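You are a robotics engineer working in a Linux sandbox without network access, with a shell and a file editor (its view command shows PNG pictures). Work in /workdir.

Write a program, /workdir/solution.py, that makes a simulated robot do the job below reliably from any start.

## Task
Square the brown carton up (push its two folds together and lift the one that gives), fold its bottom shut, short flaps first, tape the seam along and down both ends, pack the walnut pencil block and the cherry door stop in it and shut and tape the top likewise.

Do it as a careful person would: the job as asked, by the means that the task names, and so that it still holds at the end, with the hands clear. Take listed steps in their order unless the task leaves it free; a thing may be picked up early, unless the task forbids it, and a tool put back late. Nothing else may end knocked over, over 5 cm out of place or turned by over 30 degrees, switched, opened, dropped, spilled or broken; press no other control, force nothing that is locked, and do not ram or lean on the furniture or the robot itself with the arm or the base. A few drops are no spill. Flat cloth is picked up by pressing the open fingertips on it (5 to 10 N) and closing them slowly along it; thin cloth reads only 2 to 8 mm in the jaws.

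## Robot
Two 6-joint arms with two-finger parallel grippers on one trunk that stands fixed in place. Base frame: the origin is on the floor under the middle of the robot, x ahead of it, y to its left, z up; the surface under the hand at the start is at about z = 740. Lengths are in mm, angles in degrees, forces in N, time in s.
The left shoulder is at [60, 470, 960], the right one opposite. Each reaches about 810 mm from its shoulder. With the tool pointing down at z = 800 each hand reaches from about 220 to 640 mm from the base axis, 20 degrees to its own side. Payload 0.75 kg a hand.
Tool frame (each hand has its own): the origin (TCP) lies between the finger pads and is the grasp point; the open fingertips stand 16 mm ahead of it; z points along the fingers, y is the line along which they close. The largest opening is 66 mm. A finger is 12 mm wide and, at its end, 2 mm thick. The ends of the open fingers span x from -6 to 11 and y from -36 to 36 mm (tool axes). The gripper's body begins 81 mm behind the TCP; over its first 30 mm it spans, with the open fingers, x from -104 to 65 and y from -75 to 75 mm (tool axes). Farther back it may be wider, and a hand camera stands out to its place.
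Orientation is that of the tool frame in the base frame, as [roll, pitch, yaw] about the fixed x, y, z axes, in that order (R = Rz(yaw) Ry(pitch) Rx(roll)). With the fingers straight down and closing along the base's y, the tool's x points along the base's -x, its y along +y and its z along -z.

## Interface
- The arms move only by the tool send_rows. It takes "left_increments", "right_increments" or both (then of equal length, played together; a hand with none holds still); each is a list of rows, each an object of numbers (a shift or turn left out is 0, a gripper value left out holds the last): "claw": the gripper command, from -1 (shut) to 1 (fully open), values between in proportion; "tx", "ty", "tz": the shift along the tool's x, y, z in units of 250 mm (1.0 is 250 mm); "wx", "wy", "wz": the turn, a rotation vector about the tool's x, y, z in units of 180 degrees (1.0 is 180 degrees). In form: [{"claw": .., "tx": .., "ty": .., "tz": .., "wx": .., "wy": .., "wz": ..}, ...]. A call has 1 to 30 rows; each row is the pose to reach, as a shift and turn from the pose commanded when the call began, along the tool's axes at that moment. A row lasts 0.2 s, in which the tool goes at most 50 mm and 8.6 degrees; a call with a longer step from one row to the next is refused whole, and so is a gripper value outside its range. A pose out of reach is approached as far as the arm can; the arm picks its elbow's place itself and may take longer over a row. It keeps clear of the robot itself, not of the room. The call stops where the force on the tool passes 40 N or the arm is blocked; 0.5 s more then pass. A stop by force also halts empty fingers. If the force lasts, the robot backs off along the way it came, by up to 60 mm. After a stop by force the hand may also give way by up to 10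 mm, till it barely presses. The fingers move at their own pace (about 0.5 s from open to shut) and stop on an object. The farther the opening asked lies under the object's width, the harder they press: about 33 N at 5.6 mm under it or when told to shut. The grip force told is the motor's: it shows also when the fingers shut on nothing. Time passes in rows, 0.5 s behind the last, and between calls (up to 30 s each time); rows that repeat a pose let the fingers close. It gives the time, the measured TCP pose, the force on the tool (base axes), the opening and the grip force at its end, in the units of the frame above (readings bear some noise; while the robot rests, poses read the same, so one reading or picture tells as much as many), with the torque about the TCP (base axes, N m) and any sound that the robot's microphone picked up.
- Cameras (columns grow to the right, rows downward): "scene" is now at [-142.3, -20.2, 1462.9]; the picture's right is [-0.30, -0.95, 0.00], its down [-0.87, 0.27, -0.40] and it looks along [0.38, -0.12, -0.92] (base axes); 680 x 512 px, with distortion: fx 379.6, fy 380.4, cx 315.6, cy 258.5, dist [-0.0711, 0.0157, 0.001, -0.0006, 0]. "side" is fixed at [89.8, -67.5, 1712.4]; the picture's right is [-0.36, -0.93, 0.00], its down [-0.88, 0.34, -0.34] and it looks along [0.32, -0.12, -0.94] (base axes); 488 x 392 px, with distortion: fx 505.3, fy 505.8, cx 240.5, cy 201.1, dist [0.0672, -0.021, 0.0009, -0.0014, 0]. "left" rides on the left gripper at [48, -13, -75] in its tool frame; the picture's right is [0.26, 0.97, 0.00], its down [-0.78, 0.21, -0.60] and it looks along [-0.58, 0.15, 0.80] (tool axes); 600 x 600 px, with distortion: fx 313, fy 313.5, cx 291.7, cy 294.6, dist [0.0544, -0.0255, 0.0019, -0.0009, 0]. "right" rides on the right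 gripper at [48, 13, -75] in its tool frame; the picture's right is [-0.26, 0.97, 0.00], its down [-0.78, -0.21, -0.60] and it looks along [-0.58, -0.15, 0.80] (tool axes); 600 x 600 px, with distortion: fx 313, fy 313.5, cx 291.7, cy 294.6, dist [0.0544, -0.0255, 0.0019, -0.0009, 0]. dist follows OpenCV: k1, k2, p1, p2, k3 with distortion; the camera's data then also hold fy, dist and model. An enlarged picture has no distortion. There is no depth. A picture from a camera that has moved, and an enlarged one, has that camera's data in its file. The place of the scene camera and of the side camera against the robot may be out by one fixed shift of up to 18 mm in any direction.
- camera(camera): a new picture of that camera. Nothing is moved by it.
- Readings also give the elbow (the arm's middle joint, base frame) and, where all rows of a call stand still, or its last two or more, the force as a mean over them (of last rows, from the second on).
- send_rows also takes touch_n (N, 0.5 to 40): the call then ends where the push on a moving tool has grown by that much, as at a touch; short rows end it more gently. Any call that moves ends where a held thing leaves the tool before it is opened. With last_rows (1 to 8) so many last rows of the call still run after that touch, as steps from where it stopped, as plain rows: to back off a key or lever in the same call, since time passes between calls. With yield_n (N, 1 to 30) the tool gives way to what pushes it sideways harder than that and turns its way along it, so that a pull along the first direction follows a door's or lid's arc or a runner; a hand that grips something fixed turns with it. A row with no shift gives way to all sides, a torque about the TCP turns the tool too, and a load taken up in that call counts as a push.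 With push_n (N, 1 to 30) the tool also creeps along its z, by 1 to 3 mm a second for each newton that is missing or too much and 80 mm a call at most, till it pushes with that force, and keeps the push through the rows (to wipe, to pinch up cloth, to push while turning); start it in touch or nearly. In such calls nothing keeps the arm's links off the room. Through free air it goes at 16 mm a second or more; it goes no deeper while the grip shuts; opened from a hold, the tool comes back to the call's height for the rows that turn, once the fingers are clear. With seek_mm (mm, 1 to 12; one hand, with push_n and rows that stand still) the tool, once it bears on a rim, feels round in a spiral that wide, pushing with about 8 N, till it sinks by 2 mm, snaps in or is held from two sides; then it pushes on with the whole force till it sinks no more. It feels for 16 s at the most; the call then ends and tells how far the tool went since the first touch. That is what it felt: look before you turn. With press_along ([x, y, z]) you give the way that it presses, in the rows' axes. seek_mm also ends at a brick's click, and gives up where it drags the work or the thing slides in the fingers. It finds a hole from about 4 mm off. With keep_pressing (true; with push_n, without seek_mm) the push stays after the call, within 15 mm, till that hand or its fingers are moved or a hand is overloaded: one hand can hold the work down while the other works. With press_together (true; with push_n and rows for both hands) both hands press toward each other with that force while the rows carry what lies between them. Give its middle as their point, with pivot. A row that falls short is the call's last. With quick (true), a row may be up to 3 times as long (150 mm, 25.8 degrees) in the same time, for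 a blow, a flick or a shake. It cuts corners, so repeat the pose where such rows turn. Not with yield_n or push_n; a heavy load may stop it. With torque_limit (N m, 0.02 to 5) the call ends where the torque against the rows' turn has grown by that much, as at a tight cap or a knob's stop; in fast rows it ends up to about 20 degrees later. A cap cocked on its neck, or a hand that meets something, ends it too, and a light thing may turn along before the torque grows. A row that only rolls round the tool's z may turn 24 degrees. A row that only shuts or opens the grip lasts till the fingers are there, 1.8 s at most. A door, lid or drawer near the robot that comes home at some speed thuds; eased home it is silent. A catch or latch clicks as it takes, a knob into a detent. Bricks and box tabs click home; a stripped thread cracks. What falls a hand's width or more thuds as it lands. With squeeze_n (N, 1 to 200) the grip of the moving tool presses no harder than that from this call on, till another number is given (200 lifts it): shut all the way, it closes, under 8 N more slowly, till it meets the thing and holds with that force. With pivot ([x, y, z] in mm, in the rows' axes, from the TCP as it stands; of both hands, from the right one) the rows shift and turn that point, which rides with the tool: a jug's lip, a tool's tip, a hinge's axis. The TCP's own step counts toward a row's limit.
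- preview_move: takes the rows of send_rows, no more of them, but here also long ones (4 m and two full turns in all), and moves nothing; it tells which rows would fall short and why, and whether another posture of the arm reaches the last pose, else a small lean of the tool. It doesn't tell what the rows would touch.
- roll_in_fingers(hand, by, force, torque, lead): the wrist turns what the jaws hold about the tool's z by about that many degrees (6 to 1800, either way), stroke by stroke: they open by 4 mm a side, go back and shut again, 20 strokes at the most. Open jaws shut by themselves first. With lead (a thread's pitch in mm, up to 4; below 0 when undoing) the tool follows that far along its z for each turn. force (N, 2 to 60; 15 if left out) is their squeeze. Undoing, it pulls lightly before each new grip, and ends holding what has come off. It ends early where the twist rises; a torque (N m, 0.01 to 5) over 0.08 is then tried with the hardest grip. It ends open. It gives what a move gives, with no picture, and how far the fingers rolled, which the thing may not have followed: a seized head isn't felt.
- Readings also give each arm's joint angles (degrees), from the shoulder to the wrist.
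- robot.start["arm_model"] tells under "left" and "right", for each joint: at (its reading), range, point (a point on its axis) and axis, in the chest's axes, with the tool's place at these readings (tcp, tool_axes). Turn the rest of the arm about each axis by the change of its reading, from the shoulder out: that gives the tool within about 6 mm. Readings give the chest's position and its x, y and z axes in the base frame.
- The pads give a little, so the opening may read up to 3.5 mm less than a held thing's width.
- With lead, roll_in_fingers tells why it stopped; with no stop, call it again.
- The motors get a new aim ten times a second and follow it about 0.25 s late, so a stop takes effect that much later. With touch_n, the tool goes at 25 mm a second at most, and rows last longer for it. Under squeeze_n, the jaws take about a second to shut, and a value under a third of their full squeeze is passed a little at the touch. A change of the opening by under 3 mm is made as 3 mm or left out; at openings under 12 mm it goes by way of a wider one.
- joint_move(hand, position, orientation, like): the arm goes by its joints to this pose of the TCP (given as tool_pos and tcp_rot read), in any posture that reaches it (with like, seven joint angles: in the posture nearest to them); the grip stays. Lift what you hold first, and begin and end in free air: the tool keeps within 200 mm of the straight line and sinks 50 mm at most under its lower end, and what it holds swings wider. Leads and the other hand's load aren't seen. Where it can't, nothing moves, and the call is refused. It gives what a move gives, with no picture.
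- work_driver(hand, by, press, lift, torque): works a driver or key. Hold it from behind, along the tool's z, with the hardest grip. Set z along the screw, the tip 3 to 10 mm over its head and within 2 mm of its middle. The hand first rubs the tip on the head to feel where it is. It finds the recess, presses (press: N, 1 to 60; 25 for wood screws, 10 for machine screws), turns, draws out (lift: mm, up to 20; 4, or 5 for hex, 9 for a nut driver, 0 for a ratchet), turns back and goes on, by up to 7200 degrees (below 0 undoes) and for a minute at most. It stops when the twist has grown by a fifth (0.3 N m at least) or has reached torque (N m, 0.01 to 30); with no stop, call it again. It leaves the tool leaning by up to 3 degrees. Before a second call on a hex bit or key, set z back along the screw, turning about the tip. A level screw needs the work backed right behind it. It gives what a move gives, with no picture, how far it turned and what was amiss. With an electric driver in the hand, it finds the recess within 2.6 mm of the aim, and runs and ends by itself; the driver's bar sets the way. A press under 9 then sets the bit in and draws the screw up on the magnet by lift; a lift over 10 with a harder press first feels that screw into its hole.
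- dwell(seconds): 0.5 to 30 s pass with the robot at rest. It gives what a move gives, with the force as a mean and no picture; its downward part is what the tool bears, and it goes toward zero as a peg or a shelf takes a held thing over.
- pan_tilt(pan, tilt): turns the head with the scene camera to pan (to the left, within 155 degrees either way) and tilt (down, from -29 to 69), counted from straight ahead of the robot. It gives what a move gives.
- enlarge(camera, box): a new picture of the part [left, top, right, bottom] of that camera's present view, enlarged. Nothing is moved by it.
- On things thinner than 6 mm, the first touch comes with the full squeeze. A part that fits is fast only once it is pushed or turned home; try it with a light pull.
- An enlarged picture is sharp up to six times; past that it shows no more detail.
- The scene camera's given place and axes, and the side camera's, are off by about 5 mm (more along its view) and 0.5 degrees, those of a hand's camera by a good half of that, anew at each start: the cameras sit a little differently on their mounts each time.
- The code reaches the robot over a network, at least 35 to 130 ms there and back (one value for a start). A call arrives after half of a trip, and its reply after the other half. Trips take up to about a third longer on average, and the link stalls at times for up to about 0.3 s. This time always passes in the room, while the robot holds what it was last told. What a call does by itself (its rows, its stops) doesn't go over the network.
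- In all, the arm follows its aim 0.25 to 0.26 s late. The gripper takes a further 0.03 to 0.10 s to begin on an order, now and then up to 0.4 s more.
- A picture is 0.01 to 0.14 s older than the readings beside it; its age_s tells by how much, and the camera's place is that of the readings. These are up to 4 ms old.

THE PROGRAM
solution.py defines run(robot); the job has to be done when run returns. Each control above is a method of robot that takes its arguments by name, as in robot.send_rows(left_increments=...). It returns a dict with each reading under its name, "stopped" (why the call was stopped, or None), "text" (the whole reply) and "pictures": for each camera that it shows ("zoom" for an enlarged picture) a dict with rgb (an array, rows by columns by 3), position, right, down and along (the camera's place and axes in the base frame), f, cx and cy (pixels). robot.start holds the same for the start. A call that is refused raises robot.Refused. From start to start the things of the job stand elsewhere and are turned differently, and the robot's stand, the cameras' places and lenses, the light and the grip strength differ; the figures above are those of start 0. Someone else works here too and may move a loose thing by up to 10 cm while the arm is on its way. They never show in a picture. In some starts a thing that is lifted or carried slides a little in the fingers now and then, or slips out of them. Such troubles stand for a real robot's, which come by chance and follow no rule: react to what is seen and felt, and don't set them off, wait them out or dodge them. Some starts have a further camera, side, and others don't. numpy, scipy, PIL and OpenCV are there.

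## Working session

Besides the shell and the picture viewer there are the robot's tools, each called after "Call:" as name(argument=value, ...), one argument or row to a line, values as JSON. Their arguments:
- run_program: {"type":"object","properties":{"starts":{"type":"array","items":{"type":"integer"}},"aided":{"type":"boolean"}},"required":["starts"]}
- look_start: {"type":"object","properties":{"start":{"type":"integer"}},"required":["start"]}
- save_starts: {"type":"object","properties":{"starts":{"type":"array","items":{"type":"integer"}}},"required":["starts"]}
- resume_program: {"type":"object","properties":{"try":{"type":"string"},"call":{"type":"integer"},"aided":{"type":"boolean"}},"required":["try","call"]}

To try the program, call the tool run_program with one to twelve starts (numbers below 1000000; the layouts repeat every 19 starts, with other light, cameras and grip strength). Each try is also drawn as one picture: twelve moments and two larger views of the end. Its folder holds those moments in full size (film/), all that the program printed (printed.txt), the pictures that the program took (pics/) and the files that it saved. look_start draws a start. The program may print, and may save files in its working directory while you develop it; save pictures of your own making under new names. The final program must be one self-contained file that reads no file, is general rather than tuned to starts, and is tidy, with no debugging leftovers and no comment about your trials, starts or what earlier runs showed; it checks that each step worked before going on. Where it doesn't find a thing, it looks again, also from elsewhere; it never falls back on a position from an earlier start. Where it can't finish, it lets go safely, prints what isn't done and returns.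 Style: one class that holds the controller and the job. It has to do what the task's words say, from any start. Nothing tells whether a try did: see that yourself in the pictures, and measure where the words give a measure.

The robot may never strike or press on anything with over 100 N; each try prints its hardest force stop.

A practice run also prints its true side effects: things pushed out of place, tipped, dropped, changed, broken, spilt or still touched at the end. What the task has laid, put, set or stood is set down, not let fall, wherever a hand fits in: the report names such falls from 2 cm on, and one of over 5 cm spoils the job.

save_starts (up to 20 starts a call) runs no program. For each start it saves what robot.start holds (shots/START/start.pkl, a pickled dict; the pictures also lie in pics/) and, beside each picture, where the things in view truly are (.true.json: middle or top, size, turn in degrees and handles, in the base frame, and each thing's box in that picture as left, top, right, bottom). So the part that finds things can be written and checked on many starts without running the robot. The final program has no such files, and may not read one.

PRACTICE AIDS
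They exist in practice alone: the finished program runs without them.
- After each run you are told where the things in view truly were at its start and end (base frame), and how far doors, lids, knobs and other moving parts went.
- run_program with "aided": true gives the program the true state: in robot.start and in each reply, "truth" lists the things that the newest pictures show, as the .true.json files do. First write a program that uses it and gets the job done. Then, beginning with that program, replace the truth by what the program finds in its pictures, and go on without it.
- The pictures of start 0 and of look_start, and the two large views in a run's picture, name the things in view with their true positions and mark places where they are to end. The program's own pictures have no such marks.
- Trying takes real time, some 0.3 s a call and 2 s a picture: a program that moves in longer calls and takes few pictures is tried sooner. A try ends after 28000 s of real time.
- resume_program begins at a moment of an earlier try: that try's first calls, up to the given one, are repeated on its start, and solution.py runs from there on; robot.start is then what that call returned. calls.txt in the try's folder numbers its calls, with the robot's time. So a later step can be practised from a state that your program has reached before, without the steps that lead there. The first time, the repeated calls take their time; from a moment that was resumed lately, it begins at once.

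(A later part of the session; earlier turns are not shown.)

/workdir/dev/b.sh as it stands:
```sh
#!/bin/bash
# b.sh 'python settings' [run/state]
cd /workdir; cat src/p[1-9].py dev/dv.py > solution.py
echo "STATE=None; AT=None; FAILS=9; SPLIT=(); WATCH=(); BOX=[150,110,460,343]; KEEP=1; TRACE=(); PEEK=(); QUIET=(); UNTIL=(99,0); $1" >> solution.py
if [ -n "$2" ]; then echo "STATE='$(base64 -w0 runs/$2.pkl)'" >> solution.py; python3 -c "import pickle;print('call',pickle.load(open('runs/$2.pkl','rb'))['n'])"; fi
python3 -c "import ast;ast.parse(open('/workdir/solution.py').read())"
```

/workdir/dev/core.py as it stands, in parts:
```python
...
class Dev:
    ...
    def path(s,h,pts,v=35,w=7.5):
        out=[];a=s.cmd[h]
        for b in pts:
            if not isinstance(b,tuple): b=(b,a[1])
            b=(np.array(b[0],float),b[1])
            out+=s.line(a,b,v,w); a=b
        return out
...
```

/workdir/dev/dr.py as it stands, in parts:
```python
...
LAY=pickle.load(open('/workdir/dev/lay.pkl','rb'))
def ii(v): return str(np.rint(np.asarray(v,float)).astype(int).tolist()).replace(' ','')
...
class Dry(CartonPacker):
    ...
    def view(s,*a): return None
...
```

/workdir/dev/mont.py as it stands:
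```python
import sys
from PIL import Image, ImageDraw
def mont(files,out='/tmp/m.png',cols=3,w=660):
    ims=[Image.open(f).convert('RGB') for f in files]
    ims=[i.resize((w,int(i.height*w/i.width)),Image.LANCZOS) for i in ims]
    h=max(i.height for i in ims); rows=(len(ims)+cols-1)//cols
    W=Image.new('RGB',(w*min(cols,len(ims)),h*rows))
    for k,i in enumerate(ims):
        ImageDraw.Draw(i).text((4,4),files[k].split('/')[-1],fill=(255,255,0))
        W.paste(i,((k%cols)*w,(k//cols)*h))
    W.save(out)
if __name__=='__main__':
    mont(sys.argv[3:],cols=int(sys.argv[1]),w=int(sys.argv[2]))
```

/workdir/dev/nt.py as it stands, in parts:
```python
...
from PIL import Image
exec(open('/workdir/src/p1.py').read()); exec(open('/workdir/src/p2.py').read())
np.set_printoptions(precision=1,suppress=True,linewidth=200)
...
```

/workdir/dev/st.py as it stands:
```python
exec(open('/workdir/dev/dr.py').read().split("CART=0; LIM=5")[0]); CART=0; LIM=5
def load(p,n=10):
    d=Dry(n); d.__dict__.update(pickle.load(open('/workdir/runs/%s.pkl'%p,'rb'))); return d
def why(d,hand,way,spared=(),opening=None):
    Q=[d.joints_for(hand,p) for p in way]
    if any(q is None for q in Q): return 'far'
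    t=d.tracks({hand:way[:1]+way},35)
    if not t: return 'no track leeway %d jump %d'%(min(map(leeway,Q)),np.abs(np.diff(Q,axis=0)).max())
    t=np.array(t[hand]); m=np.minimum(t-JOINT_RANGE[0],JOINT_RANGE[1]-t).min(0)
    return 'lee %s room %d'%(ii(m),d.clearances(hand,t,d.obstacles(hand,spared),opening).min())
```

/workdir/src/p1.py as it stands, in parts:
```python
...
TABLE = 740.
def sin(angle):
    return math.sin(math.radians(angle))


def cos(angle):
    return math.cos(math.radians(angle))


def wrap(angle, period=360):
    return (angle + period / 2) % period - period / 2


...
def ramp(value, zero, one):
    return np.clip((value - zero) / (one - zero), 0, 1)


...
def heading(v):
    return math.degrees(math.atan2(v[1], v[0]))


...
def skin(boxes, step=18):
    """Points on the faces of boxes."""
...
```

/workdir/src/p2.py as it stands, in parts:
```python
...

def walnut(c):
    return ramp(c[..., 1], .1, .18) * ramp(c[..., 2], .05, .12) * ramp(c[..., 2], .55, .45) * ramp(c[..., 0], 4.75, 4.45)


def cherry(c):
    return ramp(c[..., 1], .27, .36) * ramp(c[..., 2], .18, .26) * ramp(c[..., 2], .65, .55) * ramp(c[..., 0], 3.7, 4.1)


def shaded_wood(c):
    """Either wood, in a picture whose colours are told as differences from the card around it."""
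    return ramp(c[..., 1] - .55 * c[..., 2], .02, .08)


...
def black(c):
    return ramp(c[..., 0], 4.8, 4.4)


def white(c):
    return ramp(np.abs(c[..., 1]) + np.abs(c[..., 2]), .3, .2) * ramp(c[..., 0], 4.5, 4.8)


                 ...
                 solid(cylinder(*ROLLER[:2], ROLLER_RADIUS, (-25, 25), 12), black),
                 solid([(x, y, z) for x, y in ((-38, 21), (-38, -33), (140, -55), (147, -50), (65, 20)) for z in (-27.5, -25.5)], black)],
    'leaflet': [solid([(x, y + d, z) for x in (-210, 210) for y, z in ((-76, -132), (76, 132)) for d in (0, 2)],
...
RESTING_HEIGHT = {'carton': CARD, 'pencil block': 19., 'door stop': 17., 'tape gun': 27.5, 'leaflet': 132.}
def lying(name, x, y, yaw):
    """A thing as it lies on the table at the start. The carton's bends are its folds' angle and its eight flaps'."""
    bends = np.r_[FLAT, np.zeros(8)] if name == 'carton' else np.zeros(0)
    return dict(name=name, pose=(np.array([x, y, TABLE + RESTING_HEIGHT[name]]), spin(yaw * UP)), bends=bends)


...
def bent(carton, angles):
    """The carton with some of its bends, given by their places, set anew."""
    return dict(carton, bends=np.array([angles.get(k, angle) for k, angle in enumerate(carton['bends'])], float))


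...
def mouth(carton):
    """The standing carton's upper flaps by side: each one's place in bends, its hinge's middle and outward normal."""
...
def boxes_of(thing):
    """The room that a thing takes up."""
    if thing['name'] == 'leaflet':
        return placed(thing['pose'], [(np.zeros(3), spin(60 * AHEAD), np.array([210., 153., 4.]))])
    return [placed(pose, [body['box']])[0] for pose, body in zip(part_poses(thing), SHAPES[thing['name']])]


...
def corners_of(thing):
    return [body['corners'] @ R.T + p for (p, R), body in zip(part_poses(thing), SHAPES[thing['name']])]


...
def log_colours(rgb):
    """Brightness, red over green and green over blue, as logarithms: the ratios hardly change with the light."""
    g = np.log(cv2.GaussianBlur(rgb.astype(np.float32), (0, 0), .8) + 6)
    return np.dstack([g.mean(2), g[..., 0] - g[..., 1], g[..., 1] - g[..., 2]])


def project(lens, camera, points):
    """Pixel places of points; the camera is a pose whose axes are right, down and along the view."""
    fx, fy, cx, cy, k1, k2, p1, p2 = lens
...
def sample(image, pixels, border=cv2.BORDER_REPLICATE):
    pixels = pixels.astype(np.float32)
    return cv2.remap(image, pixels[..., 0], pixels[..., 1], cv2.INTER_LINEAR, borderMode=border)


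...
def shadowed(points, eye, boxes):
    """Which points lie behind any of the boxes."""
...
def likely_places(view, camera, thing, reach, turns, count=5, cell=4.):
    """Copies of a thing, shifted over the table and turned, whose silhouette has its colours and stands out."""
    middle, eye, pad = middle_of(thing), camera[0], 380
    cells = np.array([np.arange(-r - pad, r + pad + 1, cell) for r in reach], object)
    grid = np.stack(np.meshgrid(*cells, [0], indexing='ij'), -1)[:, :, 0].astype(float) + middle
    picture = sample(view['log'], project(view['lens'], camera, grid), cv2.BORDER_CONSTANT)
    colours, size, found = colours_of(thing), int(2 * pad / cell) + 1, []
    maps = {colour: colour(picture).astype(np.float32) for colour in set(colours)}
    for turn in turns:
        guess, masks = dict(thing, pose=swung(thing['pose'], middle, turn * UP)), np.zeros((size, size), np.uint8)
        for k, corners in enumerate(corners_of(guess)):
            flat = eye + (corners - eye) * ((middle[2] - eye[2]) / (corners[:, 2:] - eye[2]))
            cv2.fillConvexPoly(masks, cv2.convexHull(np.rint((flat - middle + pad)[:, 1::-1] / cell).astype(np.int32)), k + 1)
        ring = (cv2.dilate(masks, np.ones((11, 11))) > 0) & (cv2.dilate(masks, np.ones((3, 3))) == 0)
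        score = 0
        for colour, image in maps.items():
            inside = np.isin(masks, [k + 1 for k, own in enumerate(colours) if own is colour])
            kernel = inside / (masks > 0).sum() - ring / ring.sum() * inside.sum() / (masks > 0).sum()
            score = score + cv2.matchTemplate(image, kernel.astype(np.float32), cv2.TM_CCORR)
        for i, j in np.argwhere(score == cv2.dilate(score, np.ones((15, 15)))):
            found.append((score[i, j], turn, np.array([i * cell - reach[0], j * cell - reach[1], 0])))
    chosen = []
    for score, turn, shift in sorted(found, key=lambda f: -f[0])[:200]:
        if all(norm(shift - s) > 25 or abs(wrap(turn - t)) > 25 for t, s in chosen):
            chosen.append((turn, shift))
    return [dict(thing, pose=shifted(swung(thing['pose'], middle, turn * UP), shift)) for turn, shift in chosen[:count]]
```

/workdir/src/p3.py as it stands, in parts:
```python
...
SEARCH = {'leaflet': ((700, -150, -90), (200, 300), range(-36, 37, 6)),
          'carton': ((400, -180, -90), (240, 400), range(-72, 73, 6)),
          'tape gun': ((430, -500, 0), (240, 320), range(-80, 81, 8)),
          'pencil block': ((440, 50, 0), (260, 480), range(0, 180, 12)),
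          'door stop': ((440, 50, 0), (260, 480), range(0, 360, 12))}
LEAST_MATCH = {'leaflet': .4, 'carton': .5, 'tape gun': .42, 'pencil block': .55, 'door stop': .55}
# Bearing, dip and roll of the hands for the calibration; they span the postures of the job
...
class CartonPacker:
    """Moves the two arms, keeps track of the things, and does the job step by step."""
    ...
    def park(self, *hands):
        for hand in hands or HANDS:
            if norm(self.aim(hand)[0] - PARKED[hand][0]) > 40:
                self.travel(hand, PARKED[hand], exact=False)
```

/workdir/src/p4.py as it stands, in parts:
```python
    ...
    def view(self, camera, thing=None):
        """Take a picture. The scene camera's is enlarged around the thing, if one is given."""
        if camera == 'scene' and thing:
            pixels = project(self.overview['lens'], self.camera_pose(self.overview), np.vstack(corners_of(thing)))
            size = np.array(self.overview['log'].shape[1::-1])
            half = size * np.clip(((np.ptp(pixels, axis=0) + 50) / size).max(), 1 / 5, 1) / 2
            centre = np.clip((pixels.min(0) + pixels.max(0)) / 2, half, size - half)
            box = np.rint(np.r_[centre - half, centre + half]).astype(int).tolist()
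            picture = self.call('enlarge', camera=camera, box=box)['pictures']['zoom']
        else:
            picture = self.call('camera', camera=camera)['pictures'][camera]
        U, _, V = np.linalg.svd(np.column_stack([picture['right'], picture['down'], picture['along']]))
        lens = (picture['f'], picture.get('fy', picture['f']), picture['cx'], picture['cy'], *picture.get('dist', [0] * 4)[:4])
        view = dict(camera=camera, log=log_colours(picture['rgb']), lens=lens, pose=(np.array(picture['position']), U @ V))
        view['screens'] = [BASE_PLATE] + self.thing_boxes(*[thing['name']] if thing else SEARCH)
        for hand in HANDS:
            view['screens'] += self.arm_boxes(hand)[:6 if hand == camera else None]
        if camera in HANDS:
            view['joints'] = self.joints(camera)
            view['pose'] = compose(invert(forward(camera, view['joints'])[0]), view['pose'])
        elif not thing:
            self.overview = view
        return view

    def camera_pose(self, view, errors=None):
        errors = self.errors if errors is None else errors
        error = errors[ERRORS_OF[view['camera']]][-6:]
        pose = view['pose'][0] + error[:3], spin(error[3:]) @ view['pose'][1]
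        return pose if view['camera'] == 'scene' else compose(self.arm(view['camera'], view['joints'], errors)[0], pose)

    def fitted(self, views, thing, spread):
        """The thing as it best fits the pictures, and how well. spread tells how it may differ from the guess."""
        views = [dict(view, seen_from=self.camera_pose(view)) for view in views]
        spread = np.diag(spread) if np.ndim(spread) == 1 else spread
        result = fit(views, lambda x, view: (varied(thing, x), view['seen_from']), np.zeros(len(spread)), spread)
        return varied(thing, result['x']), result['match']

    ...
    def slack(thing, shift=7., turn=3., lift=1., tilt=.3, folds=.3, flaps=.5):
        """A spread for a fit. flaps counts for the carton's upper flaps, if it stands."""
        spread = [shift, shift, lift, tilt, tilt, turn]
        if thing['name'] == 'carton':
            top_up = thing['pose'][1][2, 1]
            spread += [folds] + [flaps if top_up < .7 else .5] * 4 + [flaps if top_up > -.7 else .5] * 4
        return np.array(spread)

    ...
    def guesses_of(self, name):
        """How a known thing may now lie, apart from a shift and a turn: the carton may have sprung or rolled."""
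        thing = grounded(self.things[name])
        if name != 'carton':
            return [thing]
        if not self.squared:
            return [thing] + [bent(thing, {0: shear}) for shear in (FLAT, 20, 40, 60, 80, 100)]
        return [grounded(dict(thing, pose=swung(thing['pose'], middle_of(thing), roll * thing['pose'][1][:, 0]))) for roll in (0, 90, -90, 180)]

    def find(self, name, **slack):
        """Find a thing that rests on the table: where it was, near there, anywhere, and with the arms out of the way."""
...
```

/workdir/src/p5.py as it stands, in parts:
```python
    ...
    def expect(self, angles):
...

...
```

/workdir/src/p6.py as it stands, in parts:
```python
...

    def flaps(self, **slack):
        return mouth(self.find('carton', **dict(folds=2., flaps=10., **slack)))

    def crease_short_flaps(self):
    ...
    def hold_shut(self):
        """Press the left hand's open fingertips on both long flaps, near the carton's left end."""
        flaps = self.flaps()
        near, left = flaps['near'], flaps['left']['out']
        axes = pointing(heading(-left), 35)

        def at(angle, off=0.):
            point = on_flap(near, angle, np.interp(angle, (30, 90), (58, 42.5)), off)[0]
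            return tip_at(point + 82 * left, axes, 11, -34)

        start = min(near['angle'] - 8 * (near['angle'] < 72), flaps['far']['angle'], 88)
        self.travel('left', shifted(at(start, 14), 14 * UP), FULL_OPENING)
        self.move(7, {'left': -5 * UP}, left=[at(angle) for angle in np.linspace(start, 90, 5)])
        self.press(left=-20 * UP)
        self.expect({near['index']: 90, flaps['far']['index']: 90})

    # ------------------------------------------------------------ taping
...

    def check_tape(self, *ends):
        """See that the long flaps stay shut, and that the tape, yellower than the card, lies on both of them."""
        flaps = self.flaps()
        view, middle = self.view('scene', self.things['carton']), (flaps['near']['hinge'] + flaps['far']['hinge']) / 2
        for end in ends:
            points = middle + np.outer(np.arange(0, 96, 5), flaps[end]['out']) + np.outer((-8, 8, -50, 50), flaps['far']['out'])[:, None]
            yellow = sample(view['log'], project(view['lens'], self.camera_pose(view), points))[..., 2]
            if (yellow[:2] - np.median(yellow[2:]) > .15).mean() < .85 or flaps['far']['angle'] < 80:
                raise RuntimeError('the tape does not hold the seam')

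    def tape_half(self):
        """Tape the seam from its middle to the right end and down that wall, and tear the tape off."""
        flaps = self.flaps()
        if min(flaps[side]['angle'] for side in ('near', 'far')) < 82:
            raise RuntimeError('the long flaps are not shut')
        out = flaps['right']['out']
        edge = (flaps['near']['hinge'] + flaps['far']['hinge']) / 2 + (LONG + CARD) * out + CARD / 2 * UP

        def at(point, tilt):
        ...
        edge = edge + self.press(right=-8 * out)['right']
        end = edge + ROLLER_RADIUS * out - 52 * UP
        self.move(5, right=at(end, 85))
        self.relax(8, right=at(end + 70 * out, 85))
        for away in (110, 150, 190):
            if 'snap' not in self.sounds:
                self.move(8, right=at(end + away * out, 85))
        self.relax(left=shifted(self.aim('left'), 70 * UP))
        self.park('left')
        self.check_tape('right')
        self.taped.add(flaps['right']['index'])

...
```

View /tmp/m.png

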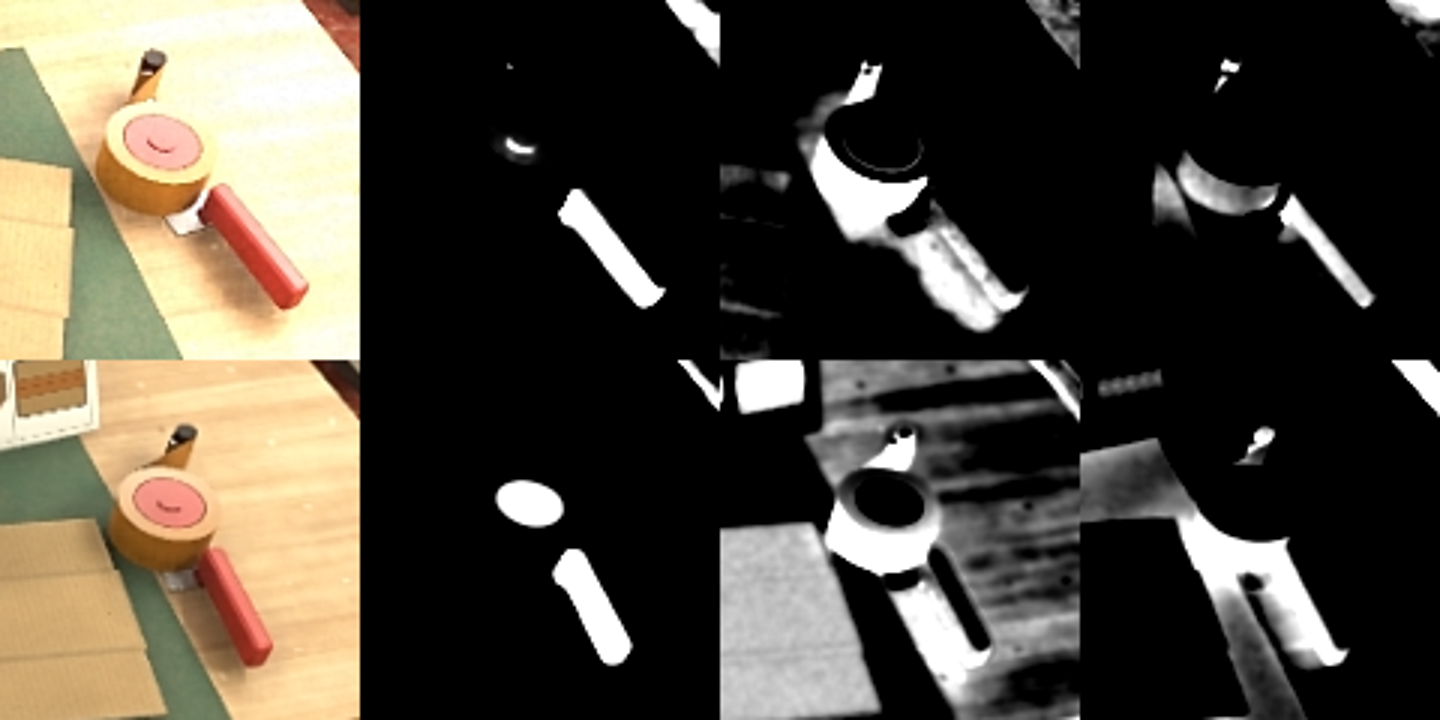

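```bash
cd /workdir; cat > dev/pt.py <<'E'
# perception test on saved starts: pt.py 'names' 
exec(open('/workdir/dev/st.py').read())
import json,os
from PIL import Image
TRUE={'carton':'brown carton','pencil block':'walnut pencil block','door stop':'cherry door stop','tape gun':'red tape gun','leaflet':'carton leaflet'}
class Still:
    Refused=KeyError
    def __init__(s,n,run=None):
        s.start=pickle.load(open(f'/workdir/shots/{n}/start.pkl','rb'))
    def camera(s,camera): return s.start
def case(n):
    d=CartonPacker(Still(n)); v=d.view('scene'); v['rgb']=d.reading['pictures']['scene']['rgb']
    T={t['name']:t for t in json.load(open(f'/workdir/shots/{n}/pics/000_scene.true.json'))['things']}
    return d,v,T
def rcase(r,tr):
    f=sorted(glob.glob('/workdir/runs/%s/pics/*_scene.png'%r))[2]; p=json.load(open(f[:-3]+'json')); p['rgb']=np.array(Image.open(f).convert('RGB'))
    rob=Still(0); st=pickle.load(open('/workdir/runs/%s/s_1_0.pkl'%r,'rb'))['reading'] if os.path.exists('/workdir/runs/%s/s_1_0.pkl'%r) else pickle.load(open('/workdir/runs/%s/s_0_0b.pkl'%r,'rb'))['reading']
    rob.start=dict(st,pictures={'scene':p}); d=CartonPacker(rob); v=d.view('scene'); v['rgb']=p['rgb']
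    return d,v,tr
def cases():
    for n in sorted(map(int,os.listdir('/workdir/shots'))): yield (n,)+case(n)
    for r in sorted(glob.glob('/workdir/runs/0[89]*')+glob.glob('/workdir/runs/1*')):
        if not os.path.exists(r+'/s_0_0.pkl'): continue
        r=r.split('/')[-1]; n=int(r.split('start')[1]); lay=LAY[n%19]
        yield (r,)+rcase(r,{TRUE[k]:dict(centre=[*v[:2],TABLE+RESTING_HEIGHT[k]],yaw=v[2]) for k,v in lay.items()})
def test(name,d,v,T):
    t=T.get(TRUE[name])
    if not t: return None
    true=lying(name,*t['centre'][:2],t['yaw']); pts=np.vstack(corners_of(true)); cam=d.camera_pose(v); px=project(v['lens'],cam,pts)
    if shadowed(skin(boxes_of(true)),cam[0],v['screens']).mean()>.12 or (px<0).any() or (px>[680,512]).any(): return None
    place,reach,turns=SEARCH[name]; out=[]
    for g in likely_places(v,cam,lying(name,*place),reach,turns):
        th,m=d.fitted([v],g,d.slack(g,9.,5.,2.)); ok=math.dist(th['pose'][0][:2],t['centre'][:2])<38 and abs(wrap(heading(th['pose'][1][:,0])-t['yaw'],180 if name=='pencil block' else 360))<8
        out.append((m,ok,th))
    return out
if __name__=='__main__':
    exec(sys.argv[2] if len(sys.argv)>2 else '')
    C=list(cases())
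    for name in eval(sys.argv[1]):
        G=[];B=[];bad=[]
        for n,d,v,T in C:
            out=test(name,d,v,T)
            if out is None: continue
            g=max([m for m,ok,_ in out if ok],default=0); b=max([(m,ii(th['pose'][0][:2])) for m,ok,th in out if not ok],default=(0,''))
            G.append(g);B.append(b[0])
            if g<max(b[0]+.05,LEAST_MATCH[name]+.05): bad.append('%s %.2f/%.2f%s'%(n,g,*b))
        print(name,len(G),'true',(np.percentile(G,[0,10,50,90])*100).round(),'false',(np.percentile(B,[50,90,100])*100).round(),'; '.join(bad))
E
python3 - <<'E'
p=open('/workdir/src/p2.py').read()
p=p.replace("for k, corners in enumerate(corners_of(guess)):\n            flat","for k, corners in sorted(enumerate(corners_of(guess)), key=lambda body: body[1][:, 2].max()):\n            flat")
open('/workdir/src/p2.py','w').write(p)
E
(python3 dev/pt.py "['tape gun','carton','leaflet']" & python3 dev/pt.py "['pencil block','door stop']"; wait)
```

```text
pencil block 57 true [ 0. 56. 85. 91.] false [53. 67. 77.] 16 0.78/0.77[222,-384]; 200 0.41/0.63[699,506]; 204 0.57/0.35[385,214]; 206 0.55/0.66[226,-378]; 236 0.33/0.53[253,524]; 238 0.00/0.52[689,511]; 080_start101 0.53/0.62[245,509]; 080_start102 0.48/0.34[697,520]
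door stop 63 true [61. 76. 82. 91.] false [62. 69. 77.] 
tape gun 48 true [34. 58. 71. 76.] false [30. 37. 44.] 200 0.41/0.35[309,-822]; 236 0.34/0.14[323,-815]; 080_start102 0.42/0.37[547,-813]
carton 54 true [ 0. 84. 88. 90.] false [41. 54. 61.] 236 0.00/0.21[451,209]
leaflet 11 true [87. 92. 94. 96.] false [55. 67. 70.] 
```

```bash
cd /workdir; python3 dev/mont.py 3 520 shots/{200,236,238,204,206}/pics/000_scene.png runs/080_start101/pics/007_scene.png; cat > /tmp/t.py <<'E'
exec(open('/workdir/dev/pt.py').read().split("if __name__")[0])
np.set_printoptions(precision=2)
S={}
for n,d,v,T in cases():
    cam=d.camera_pose(v); row={}
    pl=np.array([[x,y,833.] for x in (60,100,140) for y in range(-250,251,50)]); pl=pl[~shadowed(pl,cam[0],v['screens'][1:])]
    row['plate']=np.median(sample(v['log'],project(v['lens'],cam,pl)[None])[0],0)
    for name in ('pencil block','door stop','carton','tape gun'):
        out=test(name,d,v,T)
        if out is None: continue
        t=T[TRUE[name]]; g=lying(name,*t['centre'][:2],t['yaw']); good=[o for o in out if o[1]]; th=max(good,key=lambda o:o[0])[2] if good else d.fitted([v],g,d.slack(g,9.,2.,1.))[0]
        p,R=th['pose']
        P={'pencil block':dict(block=[[x,y,19] for x in range(-45,46,10) for y in(-13,13)]),'door stop':dict(stop=[[x,0,17-(x+47)*.29] for x in range(-40,40,10)]),'carton':dict(card=[[x,y,8] for x in range(-80,230,40) for y in (-90,0,90)]),
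           'tape gun':dict(handle=[[x,-17.7,16] for x in range(-130,-40,10)],hub=[[36+20*cos(a),9.6+20*sin(a),25] for a in range(0,360,40)],roll=[[36+45*cos(a),9.6+45*sin(a),25] for a in range(0,360,40)])}[name]
        for k,pts in P.items(): row[k]=np.median(sample(v['log'],project(v['lens'],cam,np.array(pts)@R.T+p)[None])[0],0)
    S[n]=row
pickle.dump(S,open('/tmp/S.pkl','wb'))
for k in ('plate','block','stop','card','handle','hub','roll'):
    A=np.array([r[k] for r in S.values() if k in r]); print(k,*[np.percentile(A[:,j],[0,5,50,95,100]) for j in range(3)])
for n in (200,236,238,204,206,'080_start101','080_start102'): print(n,*['%s%s'%kv for kv in S[n].items()])
E
python3 /tmp/t.py
```

```text
plate [4.03 4.1  4.27 4.51 4.72] [-0.04 -0.03  0.01  0.06  0.07] [-0.09 -0.05  0.    0.05  0.08]
block [4.24 4.31 4.46 4.73 4.84] [0.23 0.24 0.28 0.32 0.33] [0.15 0.19 0.24 0.29 0.34]
stop [4.51 4.57 4.77 5.03 5.17] [0.37 0.4  0.44 0.49 0.5 ] [0.33 0.35 0.4  0.46 0.47]
card [4.85 4.87 5.06 5.3  5.45] [0.02 0.16 0.19 0.23 0.24] [0.22 0.28 0.33 0.38 0.41]
handle [4.87 4.89 5.11 5.31 5.42] [0.17 0.33 0.55 0.67 0.7 ] [-0.03  0.01  0.06  0.12  0.14]
hub [4.89 4.95 5.15 5.38 5.44] [0.16 0.24 0.45 0.58 0.62] [-0.05 -0.01  0.04  0.09  0.13]
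roll [5.05 5.11 5.29 5.49 5.54] [0.   0.02 0.19 0.29 0.33] [0.07 0.13 0.24 0.38 0.4 ]
200 plate[4.49 0.07 0.03] block[4.8  0.32 0.26] stop[4.94 0.5  0.44] card[5.31 0.19 0.35] handle[5.32 0.32 0.08] hub[5.4  0.22 0.05] roll[5.52 0.   0.13]
236 plate[ 4.72 -0.02  0.01] block[4.84 0.24 0.25] stop[5.17 0.37 0.42] card[5.45 0.02 0.31] handle[5.42 0.17 0.07] hub[5.44 0.16 0.04] roll[5.54 0.   0.07]
238 plate[ 4.51 -0.03 -0.09] block[4.73 0.24 0.15] stop[4.87 0.41 0.33] card[5.22 0.16 0.22] handle[ 5.21  0.55 -0.03] hub[ 5.27  0.46 -0.05] roll[5.4  0.16 0.17]
204 plate[ 4.51  0.02 -0.04] block[4.7  0.29 0.21] stop[5.05 0.42 0.35] card[5.27 0.19 0.27] handle[5.24 0.47 0.02] hub[5.27 0.44 0.01] roll[5.37 0.16 0.26]
206 plate[ 4.39 -0.02  0.01] block[4.64 0.25 0.24] stop[4.89 0.4  0.39] handle[5.13 0.55 0.06] hub[5.2  0.45 0.04] roll[5.29 0.2  0.29]
080_start101 plate[ 4.5   0.01 -0.  ] block[4.69 0.27 0.24] stop[5.04 0.43 0.43] card[5.3  0.19 0.3 ] handle[5.24 0.45 0.04] hub[5.27 0.43 0.02] roll[5.37 0.15 0.25]
080_start102 plate[4.57 0.04 0.04] block[4.73 0.31 0.29] stop[5.11 0.43 0.42] card[5.29 0.21 0.36] handle[5.35 0.27 0.09] hub[5.37 0.26 0.07] roll[5.46 0.01 0.27]
```

View /tmp/m.png

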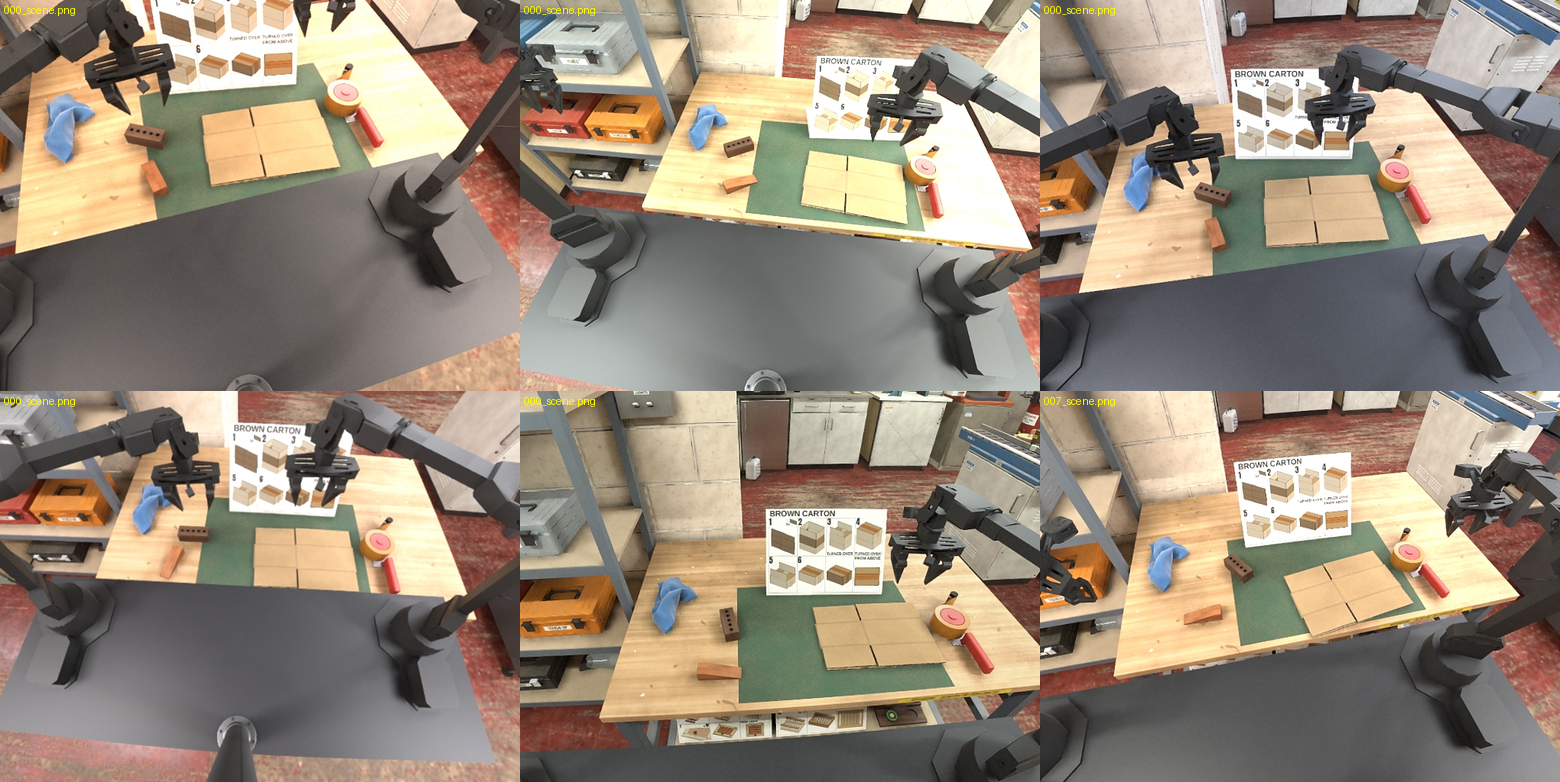

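```bash
cd /workdir; python3 - <<'E'
import pickle,numpy as np
np.set_printoptions(precision=2,suppress=True)
S=pickle.load(open('/tmp/S.pkl','rb'))
for k in ('block','stop','card','handle','hub','roll'):
    A=np.array([r[k]-r['plate']+[4.27,0,0] for r in S.values() if k in r]); print(k,*[np.percentile(A[:,j],[0,5,50,95,100]) for j in range(3)])
p=open('/workdir/src/p2.py').read()
p=p.replace('''    """Brightness, red over green and green over blue, as logarithms: the ratios hardly change with the light."""
    g = np.log(cv2.GaussianBlur(rgb.astype(np.float32), (0, 0), .8) + 6)
    return np.dstack([g.mean(2), g[..., 0] - g[..., 1], g[..., 1] - g[..., 2]])
''','''    """Brightness, red over green and green over blue, as logarithms: the ratios hardly change with the light.
    Where the red is overexposed, it is guessed from the rest."""
    smooth = cv2.GaussianBlur(rgb.astype(np.float32), (0, 0), .8)
    r, g, b = np.log(smooth + 6).transpose(2, 0, 1)
    excess = r - g - .55 * (g - b)
    return np.dstack([(r + g + b) / 3, r - g + ramp(smooth[..., 0], 240, 254) * np.maximum(1.5 * excess, -excess), g - b])
''')
p=p.replace('''def white(c):''','''def steel(c):
    return np.maximum(black(c), ramp(np.abs(c[..., 1]) + np.abs(c[..., 2]), .3, .2))


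def white(c):''')
p=p.replace("for z in (-27.5, -25.5)], black)]","for z in (-27.5, -25.5)], steel)]")
p=p.replace("ramp(c[..., 0], 4.75, 4.45)","ramp(c[..., 0], 4.85, 4.6)")
open('/workdir/src/p2.py','w').write(p)
p=open('/workdir/src/p4.py').read()
p=p.replace('''        elif not thing:
            self.overview = view
        return view
''','''            return view
        if not thing:
            self.overview = dict(view, cast=self.colour_cast(view))
        return dict(view, log=view['log'] - self.overview['cast'])

    def colour_cast(self, view):
        """How the head's picture differs from the usual in brightness and colour, told by the robot's grey base plate."""
        plate = np.array(list(itertools.product((60, 100, 140), range(-250, 251, 50), [833.])))
        colours = sample(view['log'], project(view['lens'], self.camera_pose(view), plate)[None])[0]
        return (np.median(colours, axis=0) - (4.27, 0, 0)).astype(np.float32)
''')
open('/workdir/src/p4.py','w').write(p)
E
grep -n "BASE_PLATE =" src/p1.py; (python3 dev/pt.py "['tape gun','carton','leaflet']" & python3 dev/pt.py "['pencil block','door stop']"; wait)
```

```text
block [4.34 4.39 4.47 4.56 4.58] [0.25 0.26 0.27 0.28 0.28] [0.22 0.23 0.24 0.25 0.26]
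stop [4.64 4.68 4.77 4.83 4.85] [0.39 0.4  0.43 0.46 0.47] [0.37 0.38 0.4  0.43 0.44]
card [4.97 4.99 5.05 5.13 5.17] [0.04 0.17 0.18 0.19 0.19] [0.3  0.3  0.33 0.34 0.34]
handle [4.91 4.97 5.08 5.24 5.35] [0.2  0.28 0.56 0.67 0.69] [0.04 0.05 0.06 0.08 0.09]
hub [4.96 5.02 5.15 5.3  5.37] [0.16 0.2  0.45 0.58 0.62] [0.01 0.02 0.04 0.05 0.06]
roll [5.08 5.13 5.27 5.41 5.46] [-0.06  0.    0.19  0.28  0.3 ] [0.06 0.13 0.23 0.36 0.4 ]
147:BASE_PLATE = block((-300, 185), (-800, 800), (780, 833))
pencil block 57 true [79. 85. 88. 92.] false [53. 68. 75.] 
door stop 63 true [70. 76. 84. 91.] false [62. 68. 75.] 
tape gun 48 true [58. 62. 69. 78.] false [29. 38. 44.] 
carton 54 true [81. 86. 88. 89.] false [41. 54. 61.] 
leaflet 11 true [84. 87. 94. 96.] false [55. 68. 69.] 
```

```bash
cd /workdir; python3 - <<'E'
p=open('/workdir/src/p2.py').read()
a=p.index("def walnut(c):"); b=p.index("def shaded_wood")
p=p[:a]+'''def walnut(c):
    return (ramp(c[..., 1], .12, .2) * ramp(c[..., 1], .5, .42) * ramp(c[..., 2], .1, .17) * ramp(c[..., 2], .55, .45)
            * ramp(c[..., 0], 4.85, 4.6))


def cherry(c):
    return ramp(c[..., 1], .29, .36) * ramp(c[..., 2], .22, .3) * ramp(c[..., 2], .65, .55) * ramp(c[..., 0], 3.6, 4.)


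'''+p[b:]
open('/workdir/src/p2.py','w').write(p)
p=open('/workdir/dev/pt.py').read()
p=p.replace("for m,ok,th in out if not ok],","for m,ok,th in out if not ok and (FLIP or math.dist(th['pose'][0][:2],T[TRUE[name]]['centre'][:2])>70)],").replace("    exec(sys.argv[2]","    FLIP=1; exec(sys.argv[2]").replace("if g<max(b[0]+.05,LEAST_MATCH[name]+.05):","if g<max(b[0]+.05,LEAST_MATCH[name]+.05) or not FLIP and b[0]>LEAST_MATCH[name]:")
open('/workdir/dev/pt.py','w').write(p)
E
(python3 dev/pt.py "['pencil block','door stop']" FLIP=0 & python3 dev/pt.py "['pencil block','door stop']"; wait)
```

```text
pencil block 57 true [79. 84. 87. 92.] false [28. 56. 68.] 4 0.86/0.57[695,453]; 16 0.87/0.64[220,-383]; 206 0.87/0.68[226,-378]; 224 0.83/0.58[701,529]; 227 0.87/0.58[699,432]; 235 0.85/0.57[692,-206]
door stop 63 true [69. 75. 83. 90.] false [ 0.  0. 39.] 
pencil block 57 true [79. 84. 87. 92.] false [49. 56. 68.] 
door stop 63 true [69. 75. 83. 90.] false [62. 67. 75.] 
```

```bash
cd /workdir; python3 - <<'E'
p=open('src/p3.py').read()
p=p.replace("'pencil block': ((440, 50, 0), (260, 480), range(0, 180, 12)),","'pencil block': ((440, 20, 0), (200, 420), range(0, 180, 12)),").replace("'door stop': ((440, 50, 0), (260, 480), range(0, 360, 12))}","'door stop': ((440, 20, 0), (200, 420), range(0, 360, 12))}")
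p=p.replace("'tape gun': .42, 'pencil block': .55, 'door stop': .55}","'tape gun': .45, 'pencil block': .6, 'door stop': .55}")
open('src/p3.py','w').write(p)
p=open('src/p4.py').read()
p=p.replace("for roll in (0, 90, -90, 180)]","for roll in (0, 90, -90)]")
open('src/p4.py','w').write(p)
p=open('src/p6.py').read()
p=p.replace('''    def flaps(self, **slack):
        return mouth(self.find('carton', **dict(folds=2., flaps=10., **slack)))
''','''    def flaps(self):
        """Look at the upper flaps. Taped ones are known to be shut; the tape's edges would pass for theirs."""
        taped = any(flap['index'] in self.taped for flap in mouth(self.things['carton']).values())
        return mouth(self.find('carton', folds=2., flaps=0. if taped else 10.))
''')
p=p.replace("        self.expect({near['index']: 90, flaps['far']['index']: 90})\n","        self.expect({flap['index']: 90 for flap in flaps.values()})\n")
a=p.index("    def check_tape(self"); b=p.index("    def tape_half")
p=p[:a]+'''    def check_tape(self, *ends):
        """See that the tape, yellower than the card, lies flat on both long flaps from the middle to these ends."""
        flaps = mouth(self.find('carton', flaps=0.))
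        view, middle = self.view('scene', self.things['carton']), (flaps['near']['hinge'] + flaps['far']['hinge']) / 2
        for end in ends:
            points = middle + np.outer(np.arange(0, 96, 5), flaps[end]['out']) + np.outer((-11, 11, -45, 45), flaps['far']['out'])[:, None]
            yellow = sample(view['log'], project(view['lens'], self.camera_pose(view), points))[..., 2]
            yellow = yellow > np.median(yellow[2:]) + .15
            if yellow[:2].mean() < .85 or yellow[2:].mean() > .2:
                raise RuntimeError('the tape does not hold the seam')

'''+p[b:]
p=p.replace('''        self.park('left')
        self.check_tape('right')''','''        self.park('left')
        self.expect({flap['index']: 90 for flap in flaps.values()})
        self.check_tape('right')''')
open('src/p6.py','w').write(p)
E
cat > /tmp/t.py <<'E'
exec(open('/workdir/dev/st.py').read())
np.set_printoptions(precision=2)
for f in ('079_start10/k0893','079_start10/k1010','080_start100/k0334','080_start101/k0332','080_start101/k0498'):
    q=pickle.load(open('runs/%s.pkl'%f,'rb')); v=q['views'][0]; v['log']=log_colours(v['rgb']); d=Dry(10); d.errors=q['errors']
    c=bent(q['guess'],{fl['index']:90 for fl in mouth(q['guess']).values()}); c,m=d.fitted([v],c,d.slack(c,flaps=0.)); flaps=mouth(c); middle=(flaps['near']['hinge'] + flaps['far']['hinge']) / 2
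    points = middle + np.outer(np.arange(0, 96, 5), flaps['right']['out']) + np.outer(np.arange(-40,41,5), flaps['far']['out'])[:, None]
    y=sample(v['log'], project(v['lens'], d.camera_pose(v), points))[..., 2]; print(f,'%.2f'%m,(np.median(y,1)*100).astype(int))
E
python3 /tmp/t.py
```

```text
079_start10/k0893 0.70 [32 32 32 40 79 79 80 78 80 80 80 80 81 34 32 33 33]
079_start10/k1010 0.65 [31 32 32 42 76 75 74 74 75 76 75 75 76 33 31 31 31]
080_start100/k0334 0.69 [37 37 37 38 76 83 83 82 83 83 83 85 84 74 38 37 37]
080_start101/k0332 0.69 [32 32 32 32 66 83 82 83 83 83 84 84 84 77 33 32 32]
080_start101/k0498 0.70 [33 33 33 33 76 84 83 83 84 83 82 84 84 73 32 32 32]
```

```bash
cd /workdir; dev/b.sh "FAILS=6"
```

```text
(no output)
```

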